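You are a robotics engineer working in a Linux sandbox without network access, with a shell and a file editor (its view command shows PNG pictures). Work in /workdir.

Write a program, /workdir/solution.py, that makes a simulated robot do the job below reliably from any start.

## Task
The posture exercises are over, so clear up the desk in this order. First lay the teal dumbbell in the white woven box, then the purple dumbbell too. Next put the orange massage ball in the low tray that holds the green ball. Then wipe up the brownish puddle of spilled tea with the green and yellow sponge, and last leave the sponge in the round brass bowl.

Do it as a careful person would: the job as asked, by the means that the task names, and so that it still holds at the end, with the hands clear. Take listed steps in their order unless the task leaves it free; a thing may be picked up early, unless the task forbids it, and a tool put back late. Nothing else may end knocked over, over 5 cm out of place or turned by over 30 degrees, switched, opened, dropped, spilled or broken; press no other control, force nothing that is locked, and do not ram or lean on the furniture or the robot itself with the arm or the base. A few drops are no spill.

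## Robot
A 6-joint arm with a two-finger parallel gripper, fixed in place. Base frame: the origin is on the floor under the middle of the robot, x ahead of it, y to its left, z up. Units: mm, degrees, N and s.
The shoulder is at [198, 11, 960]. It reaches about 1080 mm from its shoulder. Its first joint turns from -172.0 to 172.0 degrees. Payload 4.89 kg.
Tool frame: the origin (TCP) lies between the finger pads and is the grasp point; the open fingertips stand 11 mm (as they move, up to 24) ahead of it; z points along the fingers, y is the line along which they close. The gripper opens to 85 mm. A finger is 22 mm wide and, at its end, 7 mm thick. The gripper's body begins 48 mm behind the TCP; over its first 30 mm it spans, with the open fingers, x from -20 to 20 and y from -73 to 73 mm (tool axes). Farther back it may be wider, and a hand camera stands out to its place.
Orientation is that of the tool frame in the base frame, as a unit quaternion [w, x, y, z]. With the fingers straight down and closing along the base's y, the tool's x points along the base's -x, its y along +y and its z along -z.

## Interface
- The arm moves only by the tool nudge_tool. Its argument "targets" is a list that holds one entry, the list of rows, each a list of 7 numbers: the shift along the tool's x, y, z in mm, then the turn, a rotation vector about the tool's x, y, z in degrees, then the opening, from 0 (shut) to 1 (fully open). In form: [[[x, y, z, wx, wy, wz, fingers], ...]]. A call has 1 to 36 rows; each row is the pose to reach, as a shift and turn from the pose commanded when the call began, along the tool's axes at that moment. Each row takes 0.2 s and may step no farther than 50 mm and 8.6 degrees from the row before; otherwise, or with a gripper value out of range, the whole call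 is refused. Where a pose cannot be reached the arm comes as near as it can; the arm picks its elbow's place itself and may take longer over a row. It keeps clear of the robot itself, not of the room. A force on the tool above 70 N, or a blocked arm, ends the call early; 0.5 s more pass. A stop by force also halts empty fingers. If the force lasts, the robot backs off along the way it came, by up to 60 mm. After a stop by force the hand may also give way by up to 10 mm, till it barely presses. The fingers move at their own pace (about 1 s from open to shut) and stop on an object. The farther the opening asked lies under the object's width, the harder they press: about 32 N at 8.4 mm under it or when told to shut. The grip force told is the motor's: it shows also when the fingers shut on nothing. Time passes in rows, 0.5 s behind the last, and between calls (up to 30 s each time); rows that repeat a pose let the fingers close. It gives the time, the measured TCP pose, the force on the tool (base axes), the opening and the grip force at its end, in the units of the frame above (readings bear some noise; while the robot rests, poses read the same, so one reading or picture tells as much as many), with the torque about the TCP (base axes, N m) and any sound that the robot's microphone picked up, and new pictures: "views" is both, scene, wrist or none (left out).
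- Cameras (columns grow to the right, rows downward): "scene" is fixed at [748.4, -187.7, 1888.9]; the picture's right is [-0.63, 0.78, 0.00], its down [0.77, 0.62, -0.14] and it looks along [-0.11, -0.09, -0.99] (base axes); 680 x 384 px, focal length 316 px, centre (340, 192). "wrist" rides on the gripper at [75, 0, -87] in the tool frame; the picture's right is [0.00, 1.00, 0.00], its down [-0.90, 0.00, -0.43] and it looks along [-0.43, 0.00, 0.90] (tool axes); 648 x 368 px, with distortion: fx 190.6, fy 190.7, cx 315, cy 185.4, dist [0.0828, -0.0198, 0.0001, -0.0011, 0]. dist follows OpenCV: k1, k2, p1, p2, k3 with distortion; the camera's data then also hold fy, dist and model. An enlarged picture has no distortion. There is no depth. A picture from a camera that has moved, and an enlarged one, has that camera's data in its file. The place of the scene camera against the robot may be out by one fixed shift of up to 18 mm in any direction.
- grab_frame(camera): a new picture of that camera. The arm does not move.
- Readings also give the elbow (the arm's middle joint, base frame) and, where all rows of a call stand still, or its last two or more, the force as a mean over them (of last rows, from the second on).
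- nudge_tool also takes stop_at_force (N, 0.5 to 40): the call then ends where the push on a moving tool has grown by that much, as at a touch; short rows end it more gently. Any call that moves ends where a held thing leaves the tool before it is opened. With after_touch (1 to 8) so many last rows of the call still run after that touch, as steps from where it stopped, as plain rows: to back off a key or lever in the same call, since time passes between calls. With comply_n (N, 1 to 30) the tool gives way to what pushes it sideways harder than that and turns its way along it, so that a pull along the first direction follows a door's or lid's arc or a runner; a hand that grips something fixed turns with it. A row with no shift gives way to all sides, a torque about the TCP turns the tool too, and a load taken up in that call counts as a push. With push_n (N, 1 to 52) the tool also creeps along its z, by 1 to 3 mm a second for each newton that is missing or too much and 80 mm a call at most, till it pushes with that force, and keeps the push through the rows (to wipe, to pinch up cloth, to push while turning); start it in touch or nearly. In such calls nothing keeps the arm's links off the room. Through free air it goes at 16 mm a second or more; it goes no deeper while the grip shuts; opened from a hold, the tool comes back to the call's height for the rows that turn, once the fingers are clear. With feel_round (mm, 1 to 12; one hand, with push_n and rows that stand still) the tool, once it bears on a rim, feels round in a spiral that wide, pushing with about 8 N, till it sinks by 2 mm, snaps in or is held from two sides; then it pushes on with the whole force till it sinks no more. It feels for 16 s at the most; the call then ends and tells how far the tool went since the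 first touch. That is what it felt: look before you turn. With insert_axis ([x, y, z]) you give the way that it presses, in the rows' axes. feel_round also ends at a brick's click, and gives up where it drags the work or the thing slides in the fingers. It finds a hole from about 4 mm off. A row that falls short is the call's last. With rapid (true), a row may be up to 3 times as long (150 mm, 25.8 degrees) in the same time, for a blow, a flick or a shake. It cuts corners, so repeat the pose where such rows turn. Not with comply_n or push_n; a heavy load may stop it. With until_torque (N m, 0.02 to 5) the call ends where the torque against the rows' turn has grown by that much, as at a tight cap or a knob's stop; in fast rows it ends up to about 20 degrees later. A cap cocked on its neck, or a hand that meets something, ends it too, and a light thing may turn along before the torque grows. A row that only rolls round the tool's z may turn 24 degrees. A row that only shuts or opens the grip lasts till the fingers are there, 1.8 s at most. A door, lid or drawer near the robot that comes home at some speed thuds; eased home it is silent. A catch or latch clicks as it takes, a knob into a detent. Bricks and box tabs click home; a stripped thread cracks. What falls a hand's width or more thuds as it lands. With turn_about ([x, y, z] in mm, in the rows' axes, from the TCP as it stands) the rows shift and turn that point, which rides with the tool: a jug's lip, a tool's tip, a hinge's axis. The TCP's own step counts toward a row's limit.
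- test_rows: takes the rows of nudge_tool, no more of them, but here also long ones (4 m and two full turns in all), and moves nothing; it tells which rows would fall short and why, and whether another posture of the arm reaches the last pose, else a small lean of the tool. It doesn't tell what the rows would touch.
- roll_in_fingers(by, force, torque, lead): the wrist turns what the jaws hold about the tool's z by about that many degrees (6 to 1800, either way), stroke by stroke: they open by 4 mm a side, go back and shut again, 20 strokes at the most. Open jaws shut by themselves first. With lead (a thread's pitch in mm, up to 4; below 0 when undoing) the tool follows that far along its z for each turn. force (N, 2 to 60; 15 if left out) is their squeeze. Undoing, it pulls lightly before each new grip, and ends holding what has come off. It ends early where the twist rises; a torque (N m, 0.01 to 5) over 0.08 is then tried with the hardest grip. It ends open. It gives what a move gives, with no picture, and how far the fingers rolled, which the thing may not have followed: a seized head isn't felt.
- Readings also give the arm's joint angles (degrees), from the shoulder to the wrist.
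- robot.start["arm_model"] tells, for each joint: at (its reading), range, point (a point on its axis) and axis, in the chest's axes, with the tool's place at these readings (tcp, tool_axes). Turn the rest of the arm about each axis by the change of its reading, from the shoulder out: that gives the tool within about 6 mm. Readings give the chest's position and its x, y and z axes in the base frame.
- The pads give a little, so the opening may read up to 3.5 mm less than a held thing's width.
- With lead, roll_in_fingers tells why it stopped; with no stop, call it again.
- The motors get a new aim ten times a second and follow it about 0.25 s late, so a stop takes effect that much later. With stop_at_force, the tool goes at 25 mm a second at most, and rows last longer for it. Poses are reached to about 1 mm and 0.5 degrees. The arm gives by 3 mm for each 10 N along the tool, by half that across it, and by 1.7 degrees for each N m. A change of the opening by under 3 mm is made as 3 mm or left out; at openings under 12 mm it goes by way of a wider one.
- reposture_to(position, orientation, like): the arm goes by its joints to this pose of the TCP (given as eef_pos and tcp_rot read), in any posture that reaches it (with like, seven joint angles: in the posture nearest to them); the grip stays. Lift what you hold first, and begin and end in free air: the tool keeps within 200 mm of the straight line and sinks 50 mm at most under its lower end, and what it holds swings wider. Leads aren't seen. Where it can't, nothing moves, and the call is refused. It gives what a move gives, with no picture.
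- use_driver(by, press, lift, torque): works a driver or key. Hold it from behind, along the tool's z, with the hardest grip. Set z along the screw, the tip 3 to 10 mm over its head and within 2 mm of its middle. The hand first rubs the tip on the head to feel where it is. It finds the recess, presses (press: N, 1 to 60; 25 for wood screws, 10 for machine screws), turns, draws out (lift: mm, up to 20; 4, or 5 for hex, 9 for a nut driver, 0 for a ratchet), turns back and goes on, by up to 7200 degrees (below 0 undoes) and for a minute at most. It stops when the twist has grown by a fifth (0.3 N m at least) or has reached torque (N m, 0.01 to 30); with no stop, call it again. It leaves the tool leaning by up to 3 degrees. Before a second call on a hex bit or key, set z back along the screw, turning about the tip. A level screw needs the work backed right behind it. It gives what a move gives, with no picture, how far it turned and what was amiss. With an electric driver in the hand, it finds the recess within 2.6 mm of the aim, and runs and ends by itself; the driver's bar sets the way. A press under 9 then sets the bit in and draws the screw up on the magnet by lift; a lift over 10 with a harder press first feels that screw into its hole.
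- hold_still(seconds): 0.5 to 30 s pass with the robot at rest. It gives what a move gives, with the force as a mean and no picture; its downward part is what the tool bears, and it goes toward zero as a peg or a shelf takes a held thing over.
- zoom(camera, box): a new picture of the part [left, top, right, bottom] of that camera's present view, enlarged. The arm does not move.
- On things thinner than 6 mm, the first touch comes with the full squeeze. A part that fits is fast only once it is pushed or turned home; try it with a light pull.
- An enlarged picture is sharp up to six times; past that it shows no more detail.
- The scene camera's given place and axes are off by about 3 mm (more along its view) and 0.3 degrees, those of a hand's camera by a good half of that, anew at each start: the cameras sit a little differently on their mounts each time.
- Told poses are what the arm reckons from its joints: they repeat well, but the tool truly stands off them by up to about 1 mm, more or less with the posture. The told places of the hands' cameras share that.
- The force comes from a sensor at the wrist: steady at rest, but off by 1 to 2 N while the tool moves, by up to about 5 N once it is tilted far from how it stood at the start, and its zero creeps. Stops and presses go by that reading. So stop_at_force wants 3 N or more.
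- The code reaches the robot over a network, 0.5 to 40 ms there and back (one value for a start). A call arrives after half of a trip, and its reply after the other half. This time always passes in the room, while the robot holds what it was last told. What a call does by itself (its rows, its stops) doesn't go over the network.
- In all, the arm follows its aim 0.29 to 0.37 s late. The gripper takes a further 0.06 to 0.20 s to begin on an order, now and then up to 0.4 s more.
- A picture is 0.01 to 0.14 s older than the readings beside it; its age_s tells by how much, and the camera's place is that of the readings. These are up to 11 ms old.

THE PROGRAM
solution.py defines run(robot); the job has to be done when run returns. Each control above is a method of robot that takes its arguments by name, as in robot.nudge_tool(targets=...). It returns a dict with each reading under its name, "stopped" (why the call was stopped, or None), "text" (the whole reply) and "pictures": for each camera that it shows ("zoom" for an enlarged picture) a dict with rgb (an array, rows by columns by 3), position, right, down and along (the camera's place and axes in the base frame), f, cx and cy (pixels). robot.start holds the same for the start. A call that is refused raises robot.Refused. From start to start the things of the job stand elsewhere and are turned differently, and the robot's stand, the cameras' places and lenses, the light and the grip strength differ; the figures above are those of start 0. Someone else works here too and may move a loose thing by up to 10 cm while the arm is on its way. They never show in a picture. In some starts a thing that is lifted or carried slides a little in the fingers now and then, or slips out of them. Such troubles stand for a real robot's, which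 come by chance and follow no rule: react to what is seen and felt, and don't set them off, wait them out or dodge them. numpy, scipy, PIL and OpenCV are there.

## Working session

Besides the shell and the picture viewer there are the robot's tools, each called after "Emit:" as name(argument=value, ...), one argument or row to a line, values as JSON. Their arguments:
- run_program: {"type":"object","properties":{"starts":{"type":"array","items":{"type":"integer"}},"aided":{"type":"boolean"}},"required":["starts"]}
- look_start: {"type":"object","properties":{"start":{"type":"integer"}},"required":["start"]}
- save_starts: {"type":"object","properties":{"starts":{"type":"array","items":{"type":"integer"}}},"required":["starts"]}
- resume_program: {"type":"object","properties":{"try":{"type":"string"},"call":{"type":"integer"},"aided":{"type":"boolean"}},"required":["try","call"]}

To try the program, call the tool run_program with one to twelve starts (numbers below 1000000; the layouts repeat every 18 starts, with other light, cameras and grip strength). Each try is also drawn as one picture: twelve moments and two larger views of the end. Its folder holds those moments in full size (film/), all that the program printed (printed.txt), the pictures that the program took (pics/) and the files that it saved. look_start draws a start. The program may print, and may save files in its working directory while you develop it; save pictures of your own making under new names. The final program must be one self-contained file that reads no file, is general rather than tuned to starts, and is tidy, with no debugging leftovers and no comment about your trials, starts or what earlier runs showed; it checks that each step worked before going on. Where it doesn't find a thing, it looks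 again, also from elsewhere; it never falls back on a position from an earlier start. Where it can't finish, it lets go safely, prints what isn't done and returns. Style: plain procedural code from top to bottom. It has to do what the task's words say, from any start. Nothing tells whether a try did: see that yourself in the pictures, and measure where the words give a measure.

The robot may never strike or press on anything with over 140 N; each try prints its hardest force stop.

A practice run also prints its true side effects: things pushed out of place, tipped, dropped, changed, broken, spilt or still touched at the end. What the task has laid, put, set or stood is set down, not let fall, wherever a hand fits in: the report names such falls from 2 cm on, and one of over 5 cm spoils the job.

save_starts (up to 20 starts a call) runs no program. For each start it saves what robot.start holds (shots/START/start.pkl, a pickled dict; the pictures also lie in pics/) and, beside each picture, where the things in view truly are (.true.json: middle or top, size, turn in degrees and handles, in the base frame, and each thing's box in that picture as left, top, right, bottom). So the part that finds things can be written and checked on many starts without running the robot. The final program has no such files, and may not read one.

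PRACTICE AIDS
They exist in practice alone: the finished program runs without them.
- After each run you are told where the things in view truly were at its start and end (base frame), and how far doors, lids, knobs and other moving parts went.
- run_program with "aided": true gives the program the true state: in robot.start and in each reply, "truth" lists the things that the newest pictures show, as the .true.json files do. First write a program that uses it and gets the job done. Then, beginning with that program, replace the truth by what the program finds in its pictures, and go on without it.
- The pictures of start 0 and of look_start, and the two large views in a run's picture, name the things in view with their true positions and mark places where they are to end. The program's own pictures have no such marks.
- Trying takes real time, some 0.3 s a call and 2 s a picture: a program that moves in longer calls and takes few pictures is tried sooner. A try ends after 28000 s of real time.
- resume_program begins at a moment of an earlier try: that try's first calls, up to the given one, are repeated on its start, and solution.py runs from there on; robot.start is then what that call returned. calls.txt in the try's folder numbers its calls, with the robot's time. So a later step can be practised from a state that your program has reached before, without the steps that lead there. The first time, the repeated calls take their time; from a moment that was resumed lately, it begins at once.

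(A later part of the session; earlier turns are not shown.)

```bash
cd /workdir && ls dev runs && cat dev/build.sh && cat dev/tail.py && cat dev/p0_head.py
```

```text
dev:
__pycache__
base.py
build.sh
clean.py
clean_v1.py
col.py
final_v1.py
gr.py
m0.png
m1.png
m2.png
mont.py
o1.txt
o2.txt
o3.txt
ov.py
p0_head.py
p1_vision.py
p2_plan.py
p3_move.py
p4_task.py
rim_bowl.pkl
rim_box.pkl
rim_tray.pkl
sum.sh
t.png
t2.png
t_1014.py
t_after.py
t_ball.py
t_bowl.png
t_box.png
t_cal.py
t_cmp.py
t_cont.py
t_depth.py
t_edge.py
t_film.py
t_fp.py
t_fp2.py
t_hand.py
t_held.py
t_inside.py
t_margin.py
t_mask.py
t_plan.py
t_pud.py
t_purple.py
t_reg.py
t_rim.py
t_room.py
t_scene.py
t_scene2.py
t_sp.py
t_stats.py
t_tea.py
t_tray.png
tail.py
tile.py

runs:
002_start0
003_start0
004_start0
005_start0
007_start0
008_start1
008_start2
008_start3
008_start4
008_start5
008_start6
009_start3
009_start6
010_start10
010_start11
010_start12
010_start7
010_start8
010_start9
011_start1
011_start13
011_start14
011_start15
011_start16
011_start17
011_start2
011_start4
011_start5
012_start18
012_start19
012_start20
012_start21
012_start22
012_start23
012_start24
012_start25
012_start26
012_start27
012_start28
012_start29
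013_start1
013_start10
013_start2
013_start29
013_start3
013_start4
014_start0
014_start12
014_start16
014_start5
014_start7
014_start9
015_start30
015_start31
015_start32
015_start33
015_start34
015_start35
015_start36
015_start37
015_start38
015_start39
015_start40
015_start41
016_start42
016_start43
016_start44
016_start45
016_start46
016_start47
016_start48
016_start49
016_start50
016_start51
016_start52
016_start53
017_start1000
017_start1001
017_start1002
017_start1003
017_start1004
017_start1005
017_start1006
017_start1007
017_start1008
017_start1009
017_start1010
017_start1011
018_start1009
019_start1009
020_start1012
020_start1013
020_start1014
020_start1015
020_start1016
020_start1017
020_start137777
020_start20481
020_start350003
020_start512346
020_start777781
020_start999983
021_start10
021_start1014
021_start12
021_start17
cd /workdir; cat dev/p0_head.py dev/p1_vision.py dev/p2_plan.py dev/p3_move.py dev/p4_task.py > dev/clean.py
if [ "$1" = clean ]; then cp dev/clean.py solution.py; else cat dev/clean.py dev/tail.py > solution.py; fi
python3 -m py_compile solution.py && wc -l solution.py


# ======== development wrapper ========
import time as _time, pickle as _pickle, traceback as _tb
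np.set_printoptions(precision=1, suppress=True, linewidth=200)
_LOG=[]; _J={}; _T={}; _V=[]
def _say(*a):
    j=_J.get('job'); _LOG.append('%5.1f '%(j['reading']['clock'] if j else 0)+' '.join(str(x) for x in a))
def _truth(L):
    for t in L or []:
        n=t['name']; p=np.array(t.get('centre',t.get('top',[0,0,0])),float); y=t.get('yaw',0)
        if n=='dumbbell': n='teal dumbbell' if max(t['size'])>180 else 'purple dumbbell'
        elif n=='massage ball':
            if 'orange ball' not in _T: n='orange ball'
            elif 'green ball' not in _T and np.linalg.norm(p-_T['orange ball'][0])>20 and abs(p[2]-752)<3 and 'tray' in _T and np.linalg.norm(p-_T['tray'][0])<70: n='green ball'
            elif 'green ball' in _T and np.linalg.norm(p-_T['green ball'][0])<20: n='green ball'
            else: n='orange ball'
        elif n=='sponge' and 'corners' in t:
            c=np.array(t['corners'])[:,:2]; a,b=c[1]-c[0],c[2]-c[1]; a=a if a@a>b@b else b; y=np.degrees(np.arctan2(a[1],a[0]))
        n={'woven box':'box','ball tray':'tray','medium metal bowl':'bowl'}.get(n,n)
        if n in LOOSE or n in CONTAINERS:
            j=_J.get('job')
            if n in _T and j and j['held']!=n and np.linalg.norm(p[:2]-_T[n][0][:2])>4 and (n not in j['things'] or np.linalg.norm(p[:2]-j['things'][n][0][:2])>8): _say('TRUTH MOVED',n,_T[n][0],'->',p)
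            _T[n]=(p,y,t.get('tilt',0))
def _err(n,pose):
    if n not in _T: return ''
    d=pose[0]-_T[n][0]
    return 'err %s'%(d if n in LOOSE else d[:2])+('' if 'ball' in n or n=='bowl' else ' %.1f tilt %s'%((heading(pose[1])-_T[n][1]+90)%180-90,_T[n][2]))
class _R:
    def __init__(s,r): s.r=r; s.start=r.start; s.Refused=r.Refused; s.n=0; _truth(r.start.get('truth'))
    def __getattr__(s,k):
        def f(**kw):
            out=getattr(s.r,k)(**kw); s.n+=1; _truth(out.get('truth'))
            if out.get('pictures'):
                j=_J['job']; _V.append(dict(call=s.n,pic=next(iter(out['pictures'].values())),cam=kw.get('camera'),T=dict(_T),job={a:(dict(b) if a=='things' else b) for a,b in j.items() if a not in('robot','scene','reading','laid')},reading={a:b for a,b in j['reading'].items() if a not in('pictures',)}))
            if out.get('stopped'): _say('#%d STOP'%s.n,out['stopped'][:130],out['eef_pos'],'F',out['force'],'gap',out['finger_gap'],out['gripper_force'])
            for key in out:
                if 'reach' in key: _say('#%d SHORT'%s.n,key,out[key])
            return out
        return f
def _wrap(name,after):
    f=globals()[name]
    def g(*a,**k):
        if a and isinstance(a[0],dict) and 'robot' in a[0]: _J['job']=a[0]
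        t=_time.process_time(); r=f(*a,**k); after(r,_time.process_time()-t,*a); return r
    globals()[name]=g
def _n(): return '#%d'%_J['job']['robot'].n
def _pl(job,pose): return 'at %s lean %.0f j6 %.0f spare %.0f'%(pose[0],lean_of(pose[1]),posture(job,*pose)[2],posture(job,*pose)[0])
_wrap('park',lambda *a:None)
def _lo(tag): return lambda r,t,job,v,n,*a:_say(_n(),tag,n,*(('q %.2f s %.2f'%(r['quality'],r['share']),r['pose'][0],_err(n,r['pose']),'ASLANT %.0f'%np.degrees(np.arcsin(r['pose'][1][2,0])) if abs(r['pose'][1][2,0])>1e-3 else '') if r else ('-',)))
_wrap('match_loose',_lo(' loose'))
_wrap('find_aslant',lambda r,t,v,n,l,f: r is f or _lo(' aslant')(r,t,None,v,n))
_wrap('refine_wrist_shift',lambda r,t,job,*a:_say('wrist %.1f'%job['wrist_shift']))
_wrap('track_loose',lambda r,t,v,n,p,*a:_say(_n(),' track',n,'q %.2f'%r['quality'],r['pose'][0]-p[0],_err(n,r['pose'])))
_wrap('find_container',lambda r,t,v,n,*a:_say(_n(),' cont',n,*(('q %.2f s %.2f'%(r['quality'],r['share']),r['pose'][0],_err(n,r['pose'])) if r else ('-',))))
_wrap('measure_held',lambda r,t,job,v:_say(_n(),' held',job['held'],'in tool',-job['grasp'][0]@job['grasp'][1],'pitch %.1f roll %.1f'%(np.degrees(np.arcsin(job['grasp'][1][0,2])),np.degrees(np.arcsin(job['grasp'][1][2,1]))),_err(job['held'],held_pose(job)),'gap',job['reading']['finger_gap'],job['reading']['gripper_force'],'F',job['reading']['force']))
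_wrap('plan_grasp',lambda r,t,job,n,*c:_say('plan grasp',n,r and _pl(job,r[0]),r and r[1],'%.1fs'%t))
_wrap('calibrate',lambda r,t,job:_say('calib',job['scene_shift'],job['desk'],'wrist %.1f'%job['wrist_shift']))
_wrap('lower',lambda r,t,job,c,p,R,*a:_say(_n(),'touch',r,_pl(job,(p,R)),'dz %.1f'%(tool_pose(job)[0][2]-p[2]),'F',job['reading']['force']))
_wrap('set_fingers',lambda r,t,job,g:_say(_n(),'fingers',g,job['reading']['finger_gap'],job['reading']['gripper_force'],'F',job['reading']['force'],job['reading']['eef_pos']))
_wrap('plan_strokes',lambda r,t,job,w,d:_say('strokes',len(w),r and r[1],r and r[2][...,:2].reshape(-1,4).tolist().__len__(),r and r[2][...,:2].ravel()))
_wrap('tea_left',lambda r,t,job,v:_say(_n(),'tea left mm2',len(r)*1.56,r.mean(0) if len(r) else ''))
_wrap('wipe_stroke',lambda r,t,job,*a:_say(_n(),'stroke done',job['reading']['eef_pos'],job['reading']['gripper_force']))
_wrap('desk_edges',lambda r,t,*a:_say('edges',r))
_wrap('attempt',lambda r,t,job,w,*a:_say('==',w,r))
_DROP=None
_DROP_SPONGE=False
_hover=hover
def hover(job,container):
    rng=np.random.default_rng(int(abs(job['robot'].start['eef_pos'][0])*10))
    if _DROP and not _J.get('dropped') and job['held']==_DROP[0][rng.integers(len(_DROP[0]))]:
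        _J['dropped']=1; name=job['held']; f=rng.uniform(*_DROP[1])
        cost,(p,R)=plan_set_down(job,name,container,resting_spots(job,name,container),job['grasp'])
        end=(p+hover_lift(container)*UP,R); here=tool_pose(job); up=(np.append(here[0][:2],max(end[0][2],here[0][2])),here[1]); glide(job,up)
        P,Rs=path_between(job,up,end,np.array([f])); glide(job,(P[0],Rs[0])); _say('PRINT practice drop of',name,'at %.2f'%f,P[0])
        old=job['opening']; job['opening']=85.
        try: send(job,np.zeros((5,6)))
        finally: job['opening']=old
        send(job,np.zeros((5,6)))
    return _hover(job,container)
_take=take
def take(job,name,container):
    _take(job,name,container)
    if _DROP_SPONGE and name=='sponge' and not _J.get('dropped_sponge'):
        _J['dropped_sponge']=1
        rng=np.random.default_rng(int(abs(job['robot'].start['eef_pos'][0])*10)+1); f=rng.uniform(0,0.8)
        here=tool_pose(job); end=(np.append(middle_of(job['wiped']),job['desk']+230),here[1])
        P,Rs=path_between(job,here,end,np.array([f])); glide(job,(P[0],Rs[0])); _say('PRINT practice drop of',name,'at %.2f'%f,P[0])
        old=job['opening']; job['opening']=85.
        try: send(job,np.zeros((5,6)))
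        finally: job['opening']=old
        send(job,np.zeros((5,6)))
_BLIND=False
_ll=locate_loose
def locate_loose(job,view,name,near,radius):
    if _BLIND and radius==750 and name in job['laid']: return False
    return _ll(job,view,name,near,radius)
_lc=locate_container
def locate_container(job,view,name,near,radius,last_yaw=None):
    if _BLIND and last_yaw is None and 'sponge' in job['laid']: return False
    return _lc(job,view,name,near,radius,last_yaw)
_print=print
def print(*a): _say('PRINT',*a); _print('%.0fs'%_J['job']['reading']['clock'],*[str(x)[:170] for x in a])
_run=run
def run(robot):
    try: _run(_R(robot))
    except Exception: _say(_tb.format_exc()); raise
    finally:
        open('log.txt','w').write('\n'.join(_LOG)+'\n'); _pickle.dump(_V,open('views.pkl','wb'))
"""Clear the desk: both dumbbells into the box, the ball into the tray, wipe up the tea, the sponge into the bowl.

The scene camera finds the things roughly and the hand camera measures them just before each grasp and
each set-down. Lengths are in mm and angles in degrees. A pose is a pair (position, rotation matrix).
"""
import itertools

import cv2
import numpy as np
from scipy.optimize import least_squares, minimize
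from scipy.spatial.transform import Rotation

UP = np.array([0.0, 0.0, 1.0])
TOOL_DOWN = np.diag([-1.0, 1.0, -1.0])
USUAL_DESK_HEIGHT = 715.0
CLUTTER_HEIGHT = 60.0       # low things of no concern to the job reach this high over the desk
FULL_GAP = 85.0
APPROACH = 130.0            # the hand measures a thing from this far before the grasp
RELEASE_BACK_OFF = 28.0
SPONGE_SQUEEZE = 37.0       # the opening at which the sponge is held
SPONGE_SAG = 6.0            # how far the pinched sponge is pushed out of the fingers
WIPING_FORCE = 6.0
LANE_WIDTH = 60.0
HOPELESS = 150.0            # a plan that costs more would run into something

# Loose things: size along their own x, y and z, colours (hue from, hue to, least saturation), the width that
# the fingers grip, and how far the middle lies above what the thing rests on.
LOOSE = {
    "teal dumbbell": dict(shape="dumbbell", size=(187, 74, 65), colours=[(158, 194, 0.22), (165, 188, 0.17)],
                          width=29, rest=32.5),
    "purple dumbbell": dict(shape="dumbbell", size=(168, 58, 52), colours=[(252, 296, 0.19), (236, 253, 0.3)],
                            width=29, rest=26),
    "orange ball": dict(shape="ball", size=(63, 63, 63), colours=[(6, 29, 0.42), (8, 22, 0.36)], width=61, rest=31.5),
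    "green ball": dict(shape="ball", size=(63, 63, 63), colours=[(90, 145, 0.22)], width=61, rest=31.5),
    "sponge": dict(shape="sponge", size=(90, 60, 32), colours=[(90, 150, 0.22), (108, 140, 0.13), (43, 91, 0.3)],
                   width=60, rest=16),
}
LOOK_ALIKE = {"sponge": "green ball", "green ball": "sponge"}
HANDLE_LENGTH = 98.0

# Containers: half length, half width and corner radius of the rim's middle line, the wall's thickness, and
# the heights over the desk of the rim and of the level on which a thing comes to rest.
CONTAINERS = {
    "box": dict(half=(145, 115), corner=24, wall=10, rim=135, floor=8.5, least_match=0.45),
    "tray": dict(half=(87.3, 52.3), corner=7, wall=5.5, rim=29, floor=6, least_match=0.5),
    "bowl": dict(half=(81, 81), corner=81, wall=2, rim=65, floor=16, least_match=0.45),
}
CHANCE_MATCH = 0.25         # a line that is no rim may look this much like one


# ---------------------------------------------------------------- geometry

def turn(axis, degrees):
    """Rotation matrix (or matrices) about a base axis, given by its letter."""
    return spin(np.multiply.outer(degrees, np.eye(3)["xyz".index(axis)]))


def spin(vector):
    """Rotation matrix (or matrices) of a rotation vector."""
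    return Rotation.from_rotvec(vector, degrees=True).as_matrix()


def spin_of(matrix):
    return Rotation.from_matrix(matrix).as_rotvec(degrees=True)


def unit(vector):
    return vector / np.maximum(np.linalg.norm(vector, axis=-1, keepdims=True), 1e-9)


def heading(matrix):
    """Direction of a frame's x axis, seen from above."""
    return np.degrees(np.arctan2(matrix[..., 1, 0], matrix[..., 0, 0]))


def ring(x, radius, corners):
    angles = np.arange(corners) * 2 * np.pi / corners
    return np.column_stack([np.full(corners, float(x)), radius * np.cos(angles), radius * np.sin(angles)])


def rounded_rectangle(half, corner, spacing):
    """Evenly spaced points on the outline of a rectangle with round corners."""
    angles = np.radians(np.concatenate([np.linspace(90 * k, 90 * k + 90, 16) for k in range(4)]))
    centres = np.repeat([[1, 1], [-1, 1], [-1, -1], [1, -1]], 16, axis=0) * (np.array(half) - corner)
    line = centres + corner * np.column_stack([np.cos(angles), np.sin(angles)])
    line = np.vstack([line, line[:1]])
    run = np.concatenate([[0], np.cumsum(np.linalg.norm(np.diff(line, axis=0), axis=1))])
    stations = np.linspace(0, run[-1], int(run[-1] / spacing), endpoint=False)
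    return np.column_stack([np.interp(stations, run, line[:, k]) for k in range(2)])


def convex_parts(name):
    """A loose thing as a list of convex parts, each given by points in the thing's own frame."""
    length, width, height = LOOSE[name]["size"]
    shape = LOOSE[name]["shape"]
    if shape == "dumbbell":
        radius = (width / 2 + height / 3 ** 0.5) / 2
        inner, outer = HANDLE_LENGTH / 2, length / 2
        head = np.vstack([ring(inner, radius - 3, 6), ring(inner + 3, radius, 6),
                          ring(outer - 3, radius, 6), ring(outer, radius - 3, 6)])
        handle = np.vstack([ring(x, LOOSE[name]["width"] / 2, 16) for x in (-inner - 10, inner + 10)])
        return [head, -head, handle]
    if shape == "ball":
        return [np.vstack([ring(length / 2 * np.sin(a), length / 2 * np.cos(a), 24)
                           for a in np.radians(np.arange(-84, 85, 12))])]
    edge = rounded_rectangle((length / 2, width / 2), 6, 4)
    return [np.vstack([np.column_stack([edge, np.full(len(edge), z)]) for z in (-height / 2, height / 2)])]


def fingertip_reach(gap):
    """How far the fingertips stand ahead of the TCP at this opening."""
    return np.sqrt(57.0 ** 2 - (gap / 2 - 6) ** 2) - 32.7


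def hand_parts(gap):
    """The hand as groups of spheres (x, y, z, radius) in the tool frame: both fingers first, then the rest."""
    tip, pad = fingertip_reach(gap), gap / 2
    finger = [(x, pad + 3.5, tip - 3.5, 3.5) for x in (-7.5, 0, 7.5)]
    finger += [(x, pad + 6.3, tip - back, 6.5) for x in (-5, 5) for back in (13, 24, 35)]
    knuckle, root = np.array([pad + 24.5, tip - 49]), np.array([62, -58 - 0.32 * gap])
    link = [(x, *(knuckle + (root - knuckle) * k / 4), 7) for x in (-8, 8) for k in range(5)]
    link += [(x, y, z, 8) for x in (-12, 12) for y, z in ((pad + 8, tip - 45), (13, -75))]
    finger, link, mirror = np.array(finger), np.array(link), np.array([1, -1, 1, 1])
    palm = np.array([(0, y, z, 20) for y in (-21, 0, 21) for z in (-66, -86)], float)
    rear = np.array([(0, 0, -125, 40), (0, 0, -155, 40), (0, 0, -190, 42), (0, 0, -242, 62),
                     (-38, 0, -96, 21), (80, 0, -99, 22), (55, 0, -113, 10)], float)
    return [finger, finger * mirror, link, link * mirror, palm, rear]
```

```bash
cd /workdir && cat dev/p1_vision.py
```

```text
# ---------------------------------------------------------------- pictures

def project(view, points):
    offset = points - view["position"]
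    depth = np.maximum(offset @ view["along"], 2.0)
    return np.stack([view["cx"] + view["f"] * (offset @ view["right"]) / depth,
                     view["cy"] + view["f"] * (offset @ view["down"]) / depth], axis=-1)


def back_project(view, pixels, height):
    """Where the rays through these pixels meet the level plane at this height."""
    rays = (view["along"] + np.outer((pixels[:, 0] - view["cx"]) / view["f"], view["right"])
            + np.outer((pixels[:, 1] - view["cy"]) / view["f"], view["down"]))
    return view["position"] + rays * ((height - view["position"][2]) / np.minimum(rays[:, 2], -0.05))[:, None]


def outlines(view, parts, pose):
    """The outline in the picture of each convex part."""
    projected = [project(view, pose[0] + part @ pose[1].T) for part in parts]
    return [pixels[cv2.convexHull(pixels.astype(np.float32), returnPoints=False)[:, 0]] for pixels in projected]


def silhouette(view, parts, pose, margin=0):
    mask = np.zeros(view["seen"].shape, np.uint8)
    for outline in outlines(view, parts, pose):
        cv2.fillConvexPoly(mask, np.round(np.clip(outline, -3000, 3000) * 8).astype(np.int32), 1, shift=3)
    return grow(mask, margin)


def grow(mask, pixels):
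    kernel = cv2.getStructuringElement(cv2.MORPH_ELLIPSE, (2 * pixels + 1, 2 * pixels + 1))
    return cv2.dilate(mask.astype(np.uint8), kernel) > 0


def prepare(picture):
    """A view: the picture without distortion, in colours measured against the pale desk."""
    view = {key: np.array(picture[key], float) for key in ("position", "right", "down", "along")}
    view.update(f=picture["f"], cx=picture["cx"] - 0.5, cy=picture["cy"] - 0.5)
    rgb = picture["rgb"].astype(np.float32) / 255
    seen = np.ones(rgb.shape[:2], np.float32)
    if picture.get("dist") is not None:
        lens = np.array([[view["f"], 0, view["cx"]], [0, picture.get("fy", view["f"]), view["cy"]], [0, 0, 1]])
        plain = np.array([[view["f"], 0, view["cx"]], [0, view["f"], view["cy"]], [0, 0, 1]])
        rgb, seen = (cv2.undistort(layer, lens, np.array(picture["dist"], float), None, plain) for layer in (rgb, seen))
    rgb = cv2.GaussianBlur(rgb, (0, 0), 0.7)
    brightest = rgb.max(axis=2)
    pale = (rgb.min(axis=2) > 0.75 * brightest) & (brightest >= np.percentile(brightest, 65))
    white = np.median(rgb[pale], axis=0) if pale.any() else np.ones(3, np.float32)
    view["rgb"] = rgb / np.maximum(white, 0.05)
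    view["hsv"] = cv2.cvtColor(view["rgb"], cv2.COLOR_RGB2HSV)
    view["seen"] = ~grow(np.pad(seen < 0.99, 1, constant_values=True), 2)[1:-1, 1:-1]
    return view


def hide_hand(view, tool, gap):
    """Mark the pixels that the hand covers as unseen."""
    steps = np.vstack([np.eye(3), -np.eye(3)])
    parts = [(group[:, None, :3] + group[:, None, 3:] * steps).reshape(-1, 3) for group in hand_parts(gap)[:-1]]
    hand = silhouette(view, parts, tool, 5)
    black = (view["hsv"][..., 1] < 0.2) & (view["hsv"][..., 2] < 0.4)
    view["seen"] = view["seen"] & ~hand & ~grow(black & grow(hand, 20), 2)


def hue_mask(hsv, low, high, saturation, value=0.07):
    return (hsv[..., 0] > low) & (hsv[..., 0] < high) & (hsv[..., 1] > saturation) & (hsv[..., 2] > value)


def colour_mask(view, colours):
    mask = np.any([hue_mask(view["hsv"], *colour) for colour in colours], axis=0)
    return cv2.morphologyEx(mask.astype(np.uint8), cv2.MORPH_OPEN, np.ones((3, 3), np.uint8)) * view["seen"]


def top_view(view, layer, centre, height, half, cell):
    """A layer of the view as seen from straight above on a level plane; also what is seen, and the cells' places."""
    ticks = np.arange(-half, half + cell, cell)
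    places = np.stack(np.meshgrid(centre[0] + ticks, centre[1] + ticks), axis=-1)
    pixels = project(view, np.dstack([places, np.full(places.shape[:2], height)])).astype(np.float32)
    pixels_per_cell = cell * view["f"] / max(view["position"][2] - height, 50)
    if pixels_per_cell > 1.5:
        layer = cv2.GaussianBlur(layer, (0, 0), 0.35 * pixels_per_cell)
    seen = cv2.remap(view["seen"].astype(np.float32), pixels, None, cv2.INTER_LINEAR) > 0.99
    return cv2.remap(layer, pixels, None, cv2.INTER_LINEAR), seen, places


# ---------------------------------------------------------------- finding loose things

def fit_outline(view, parts, mask, pose, slack, axes=None):
    """Shift and turn a pose till the thing's outline lies on the mask's edge.

    slack tells how far it may be expected to go along and about each of the axes (its own if none are given);
    0 holds it.
    """
    axes = pose[1] if axes is None else axes
    edge = mask & grow(~mask, 1) & ~grow(~view["seen"], 1)
    pixels = np.argwhere(edge)[:, ::-1].astype(float)
    pixels = pixels[::max(1, len(pixels) // 250)]
    if len(pixels) < 12:
        return pose
    slack = np.array(slack, float)
    free = slack > 0
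    pixel_size = max((pose[0] - view["position"]) @ view["along"], 50) / view["f"]

    def moved(values):
        change = np.zeros(6)
        change[free] = values
        return pose[0] + axes @ change[:3], spin(axes @ change[3:]) @ pose[1]

    def misfit(values, tolerance):
        distance = np.full(len(pixels), np.inf)
        for outline in outlines(view, parts, moved(values)):
            sides = np.roll(outline, -1, axis=0) - outline
            normals = unit(np.column_stack([sides[:, 1], -sides[:, 0]]))
            distance = np.minimum(distance, (pixels @ normals.T - (outline * normals).sum(axis=1)).max(axis=1))
        error = (distance + 0.5) / tolerance
        # An edge inside the outline may be that of something in front, so it pulls less than one outside.
        cost = np.where(error > 0, 2 * (np.sqrt(1 + error ** 2) - 1), np.log1p(error ** 2))
        return np.concatenate([np.sign(error) * np.sqrt(cost), values / slack[free]])

    values = np.zeros(free.sum())
    for tolerance in (max(2.5, 6 / pixel_size), max(1.0, 1 / pixel_size)):
        values = least_squares(misfit, values, args=(tolerance,), max_nfev=25, xtol=1e-3, ftol=1e-4).x
    return moved(values)


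def agreement(view, parts, mask, pose):
    """How well a pose's silhouette and the mask agree (0 to 1), and the share of the silhouette that is seen."""
    shape = silhouette(view, parts, pose)
    whole = sum(cv2.contourArea(outline.astype(np.float32)) for outline in outlines(view, parts, pose))
    union = ((shape | mask) & view["seen"]).sum()
    return (shape & mask & view["seen"]).sum() / max(union, 1), (shape & view["seen"]).sum() / max(whole, 1)


def blobs_of(view, name, colours, level, near, radius):
    """Masks of the patches in these colours that are about as large as the thing and lie near enough."""
    spec = LOOSE[name]
    footprint = spec["size"][0] * spec["size"][1]
    count, labels, stats, middles = cv2.connectedComponentsWithStats(colour_mask(view, colours))
    places = back_project(view, middles, level + spec["rest"])
    pixel_size = ((places - view["position"]) @ view["along"]) / view["f"]
    areas = stats[:, cv2.CC_STAT_AREA] * pixel_size ** 2
    for label in range(1, count):
        if 0.15 * footprint < areas[label] < 6 * footprint and np.linalg.norm(places[label, :2] - near[:2]) <= radius:
            members = [label]
            if spec["shape"] == "dumbbell":
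                members = [k for k in range(1, count) if areas[k] > 0.03 * footprint
                           and np.linalg.norm(places[k] - places[label]) < spec["size"][0]]
            yield np.isin(labels, members)


def best_match(matches):
    return max((match for match in matches if match["share"] > 0.4), key=lambda match: match["quality"], default=None)


def fit_blob(view, name, mask, level):
    """The best match to one patch of a thing that lies flat on this level, or None."""
    parts, shape = convex_parts(name), LOOSE[name]["shape"]
    points = back_project(view, np.argwhere(mask)[:, ::-1], level + LOOSE[name]["rest"])
    axis = np.linalg.eigh(np.cov(points[:, :2].T))[1][:, -1]
    yaw = np.degrees(np.arctan2(axis[1], axis[0]))
    slack = (50, 50, 0, 0, 0, 0 if shape == "ball" else 40)
    matches = []
    for extra in (0, 60, 120) if shape == "sponge" else (0,):
        pose = fit_outline(view, parts, mask, (points.mean(axis=0), turn("z", yaw + extra)), slack)
        quality, share = agreement(view, parts, mask, pose)
        matches.append(dict(pose=pose, quality=quality, share=share, mask=mask))
    return best_match(matches)


def find_loose(view, name, level, near, radius):
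    """The best match for a loose thing that rests on about this level: its pose and quality, or None."""
    colours = LOOSE[name]["colours"]
    matches = []
    # Brass can pass for the sponge's yellow, so without a good match the sponge is sought by its green alone.
    for palette in (colours, colours[:-1]) if name == "sponge" else (colours,):
        for mask in blobs_of(view, name, palette, level, near, radius):
            found = fit_blob(view, name, mask, level)
            rival = found and name in LOOK_ALIKE and fit_blob(view, LOOK_ALIKE[name], mask, level)
            if found and (not rival or rival["quality"] < found["quality"] + 0.15):
                matches.append(found)
        if any(match["quality"] > 0.75 for match in matches):
            break
    return best_match(matches)


def track_loose(view, name, pose, slack, axes):
    """The match for a loose thing whose pose is nearly known."""
    parts = convex_parts(name)
    count, labels = cv2.connectedComponents(colour_mask(view, LOOSE[name]["colours"]))
    expected = silhouette(view, parts, pose)
    mask = np.isin(labels, [k for k in range(1, count) if expected[labels == k].mean() > 0.3])
    matches = [dict(pose=guess, quality=agreement(view, parts, mask, guess)[0], mask=mask)
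               for guess in (fit_outline(view, parts, mask, pose, slack, axes), pose)]
    return matches[0] if matches[0]["quality"] > matches[1]["quality"] - 0.02 else matches[1]


def find_aslant(view, name, level, flat):
    """A match for a dumbbell that lies on or leans against something, if that fits clearly better than flat."""
    parts, best, to_beat = convex_parts(name), flat, flat["quality"] + 0.04
    for pitch in (0, -30, 30):
        guess = (flat["pose"][0] + abs(pitch) * UP, flat["pose"][1] @ turn("y", pitch))
        position, rotation = fit_outline(view, parts, flat["mask"], guess, (40, 40, 40, 15, 25, 25))
        quality, share = agreement(view, parts, flat["mask"], (position, rotation))
        lowest = (position + np.vstack(parts) @ rotation.T)[:, 2].min()
        if quality > to_beat and share > 0.4 and lowest > level - 10 and position[2] > flat["pose"][0][2] + 6:
            unrolled = turn("z", heading(rotation)) @ turn("y", -np.degrees(np.arcsin(rotation[2, 0])))
            best, to_beat = dict(flat, pose=(position, unrolled), quality=quality, share=share), quality
    return best


# ---------------------------------------------------------------- finding containers

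def blur_seen(layer, seen, sigma):
    weight = seen.astype(np.float32)
    return cv2.GaussianBlur(layer * weight, (0, 0), sigma) / np.maximum(cv2.GaussianBlur(weight, (0, 0), sigma), 1e-3)


def rim_evidence(name, rgb, seen, cell, first_sight):
    """Maps that tell a container's rim, each with how far outside the rim's middle line it is to be read."""
    wall = CONTAINERS[name]["wall"]
    grey, hsv = rgb.mean(axis=2), cv2.cvtColor(rgb, cv2.COLOR_RGB2HSV)
    if name == "bowl":
        warmth = (rgb[..., 0] - rgb[..., 2]) / np.maximum(rgb[..., 0], 0.05)
        brass = np.clip((warmth - 0.1) / 0.06, -1, 1)
        brass[hue_mask(hsv, 60, 360, 0.1) | (warmth > 0.55)] = -1
        shade = np.clip((0.72 - grey) / 0.2, -1, 1)
        maps = [(0.15 * brass, -3), (0.15 * brass, -9), (0.15 * brass, -20), (0.15 * shade, -3), (0.1 * shade, -8),
                (-0.15 * shade, 4), (-0.15 * brass, 4)]
        if first_sight:
            # Wood is brown like brass, but does not end at the rim.
            maps.append((-0.3 * np.maximum(np.minimum(brass, shade), 0), 14))
        return maps
    around = blur_seen(grey, seen, wall / cell)
    ridge = np.clip((blur_seen(grey, seen, 0.2 * wall / cell) - around) / (0.1 * np.maximum(around, 0.1)), -1, 1)
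    maps = [(0.65 * np.where(hsv[..., 1] > 0.2, -1, ridge), 0), (-0.35 * ridge, -wall)]
    if name == "box" and first_sight:
        # The outline of any dark patch looks like a rim, but the box is pale inside, save for the dumbbells.
        dark = np.clip((0.8 - grey) / 0.15, 0, 1) * ~grow(hue_mask(hsv, 150, 300, 0.17), round(12 / cell))
        maps.append((-0.5 * dark, -90))
    return maps


def find_container(view, name, desk, centre, radius, last_yaw=None, holding=None):
    """The best match for a container's rim within radius of centre: its pose, quality and the share seen.

    With last_yaw it was last seen at centre: it is taken to be little turned, and to stand there unless another
    place fits clearly better. holding is a point that must lie inside it.
    """
    spec = CONTAINERS[name]
    cell = 1.5 if name == "tray" else 2.5
    span = int(np.hypot(*spec["half"]) / cell) + 8
    rim_height = desk + spec["rim"] - 0.3 * spec["wall"]
    rgb, seen, places = top_view(view, view["rgb"], centre, rim_height, radius + (span + 8) * cell, cell)
    layers = []
    for evidence, offset in rim_evidence(name, rgb, seen, cell, last_yaw is None):
        line = rounded_rectangle(np.add(spec["half"], offset), max(spec["corner"] + offset, 1), 3)
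        layers.append((((evidence - (0 if layers else CHANCE_MATCH)) * seen).astype(np.float32), line))

    def likeness(middle, yaw):
        if last_yaw is None:
            return 0
        turned = 0 if name == "bowl" else (yaw - last_yaw + 90) % 180 - 90
        return 0.08 * np.exp(-(((middle - centre[:2]) / 14) ** 2).sum(axis=-1) - (turned / 4) ** 2)

    middles = places[span:-span, span:-span]
    allowed = np.linalg.norm(middles - centre[:2], axis=2) <= radius
    best = (-np.inf, None)
    yaws = np.arange(0, 180, 3.0) if last_yaw is None else last_yaw + np.arange(-24, 25, 3.0)
    for yaw in (0,) if name == "bowl" else yaws:
        axes = turn("z", yaw)[:2, :2]
        score = likeness(middles, yaw)
        for evidence, line in layers:
            template = np.zeros((2 * span + 1, 2 * span + 1), np.float32)
            np.add.at(template, tuple(np.round(line @ axes.T / cell + span).astype(int).T[::-1]), 1 / len(line))
            score = score + cv2.matchTemplate(evidence, template, cv2.TM_CCORR)
        fits = allowed
        if holding is not None:
            fits = fits & (np.abs((holding[:2] - middles) @ axes) < np.subtract(spec["half"], 18)).all(axis=2)
        score = np.where(fits, score, -np.inf)
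        cell_index = np.unravel_index(score.argmax(), score.shape)
        if score[cell_index] > best[0]:
            best = (score[cell_index], np.append(middles[cell_index], yaw))
    if best[1] is None:
        return None

    def mean_along(layer, line, guess):
        cells = ((guess[:2] + line @ turn("z", guess[2])[:2, :2].T - places[0, 0]) / cell).astype(np.float32)
        return float(cv2.remap(layer, cells[None], None, cv2.INTER_LINEAR).mean())

    def share(guess):
        return mean_along(seen.astype(np.float32), layers[0][1], guess)

    def quality(guess):
        return CHANCE_MATCH + sum(mean_along(*layer, guess) for layer in layers) / max(share(guess), 0.35)

    guesses = [best[1]] if last_yaw is None else [best[1], np.append(centre[:2], last_yaw)]
    fits = [minimize(lambda guess: -quality(guess) - likeness(guess[:2], guess[2]), first, method="Nelder-Mead",
                     options=dict(initial_simplex=first + 1.5 * np.eye(4, 3, -1), xatol=0.1)) for first in guesses]
    fit = min(fits, key=lambda result: result.fun).x
    return dict(pose=(np.append(fit[:2], desk), turn("z", fit[2])), quality=quality(fit), share=share(fit))


# ---------------------------------------------------------------- finding the tea

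def bare_desk(hsv):
    return (hsv[..., 1] < 0.13) & (hsv[..., 2] > 0.55)


def tan_patches(view, desk, centre, half, cell):
    """Each tan patch on the desk's plane: its cells' places, and how unlike tea it looks (0 is just like tea)."""
    rgb, seen, places = top_view(view, view["rgb"], centre, desk, half, cell)
    hsv = cv2.cvtColor(rgb, cv2.COLOR_RGB2HSV)
    tan = hue_mask(hsv, 25, 60, 0.13, 0.45) & seen
    count, labels, stats, _ = cv2.connectedComponentsWithStats(tan.astype(np.uint8))
    pale, patches = bare_desk(hsv), []
    for label in range(1, count):
        if not 6 < stats[label, cv2.CC_STAT_AREA] * cell ** 2 < 40000:
            continue
        patch = labels == label
        core = ~grow(~patch, round(5 / cell))
        hue, saturation, value = hsv[core if core.any() else patch].T
        surround = grow(patch, round(15 / cell)) & ~grow(patch, round(5 / cell)) & seen
        pale_share = pale[surround].sum() / max(surround.sum(), 1)
        signs = [(np.median(hue) - 42) / 5, (np.median(saturation) - 0.27) / 0.07, value.std() / 0.05,
                 (1 - pale_share) / 0.15, max(0.7 - core.sum() / patch.sum(), 0) / 0.15]
        patches.append(dict(points=places[patch], area=patch.sum() * cell ** 2, pale_share=pale_share,
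                            oddness=np.linalg.norm(signs)))
    return patches


def find_puddle(view, desk, centre, half):
    """The places that the puddle covers, or None."""
    patches = [patch for patch in tan_patches(view, desk, centre, half, 2.5)
               if patch["area"] > 800 and patch["oddness"] < 2.8]
    return min(patches, key=lambda patch: patch["oddness"])["points"] if patches else None


def desk_edges(view, desk, centre):
    """The edges of the desk's corner near centre, each as an outward normal and a distance along it."""
    cell = 2.5
    grey, seen, places = top_view(view, view["rgb"].mean(axis=2), centre, desk, 280, cell)
    grey = cv2.GaussianBlur(grey, (0, 0), 1.0)
    inside = ~grow(~seen, 4) & (np.linalg.norm(places - centre[:2], axis=2) < 280)
    slope = np.stack(np.gradient(grey)[::-1], axis=-1)[inside]
    candidates = []
    for normal in turn("z", np.arange(0, 360, 2))[:, :2, 0]:
        station = np.round((places[inside] - centre[:2]) @ normal / cell).astype(int)
        darkening = np.tanh(-slope @ normal / 0.05)
        length = np.bincount(station[station > 8], darkening[station > 8]) * cell
        candidates.append((length.max(), normal, centre[:2] @ normal + cell * length.argmax()))
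    corner = max(zip(candidates, candidates[45:] + candidates[:45]), key=lambda pair: pair[0][0] + pair[1][0])
    return [(normal, distance) for length, normal, distance in corner if length > 150]


def room_to_edge(edges, points):
    """How far points lie inside the desk's edges."""
    rooms = [distance - points[..., :2] @ normal for normal, distance in edges]
    return np.min(rooms + [np.full(points.shape[:-1], 500.0)], axis=0)
```

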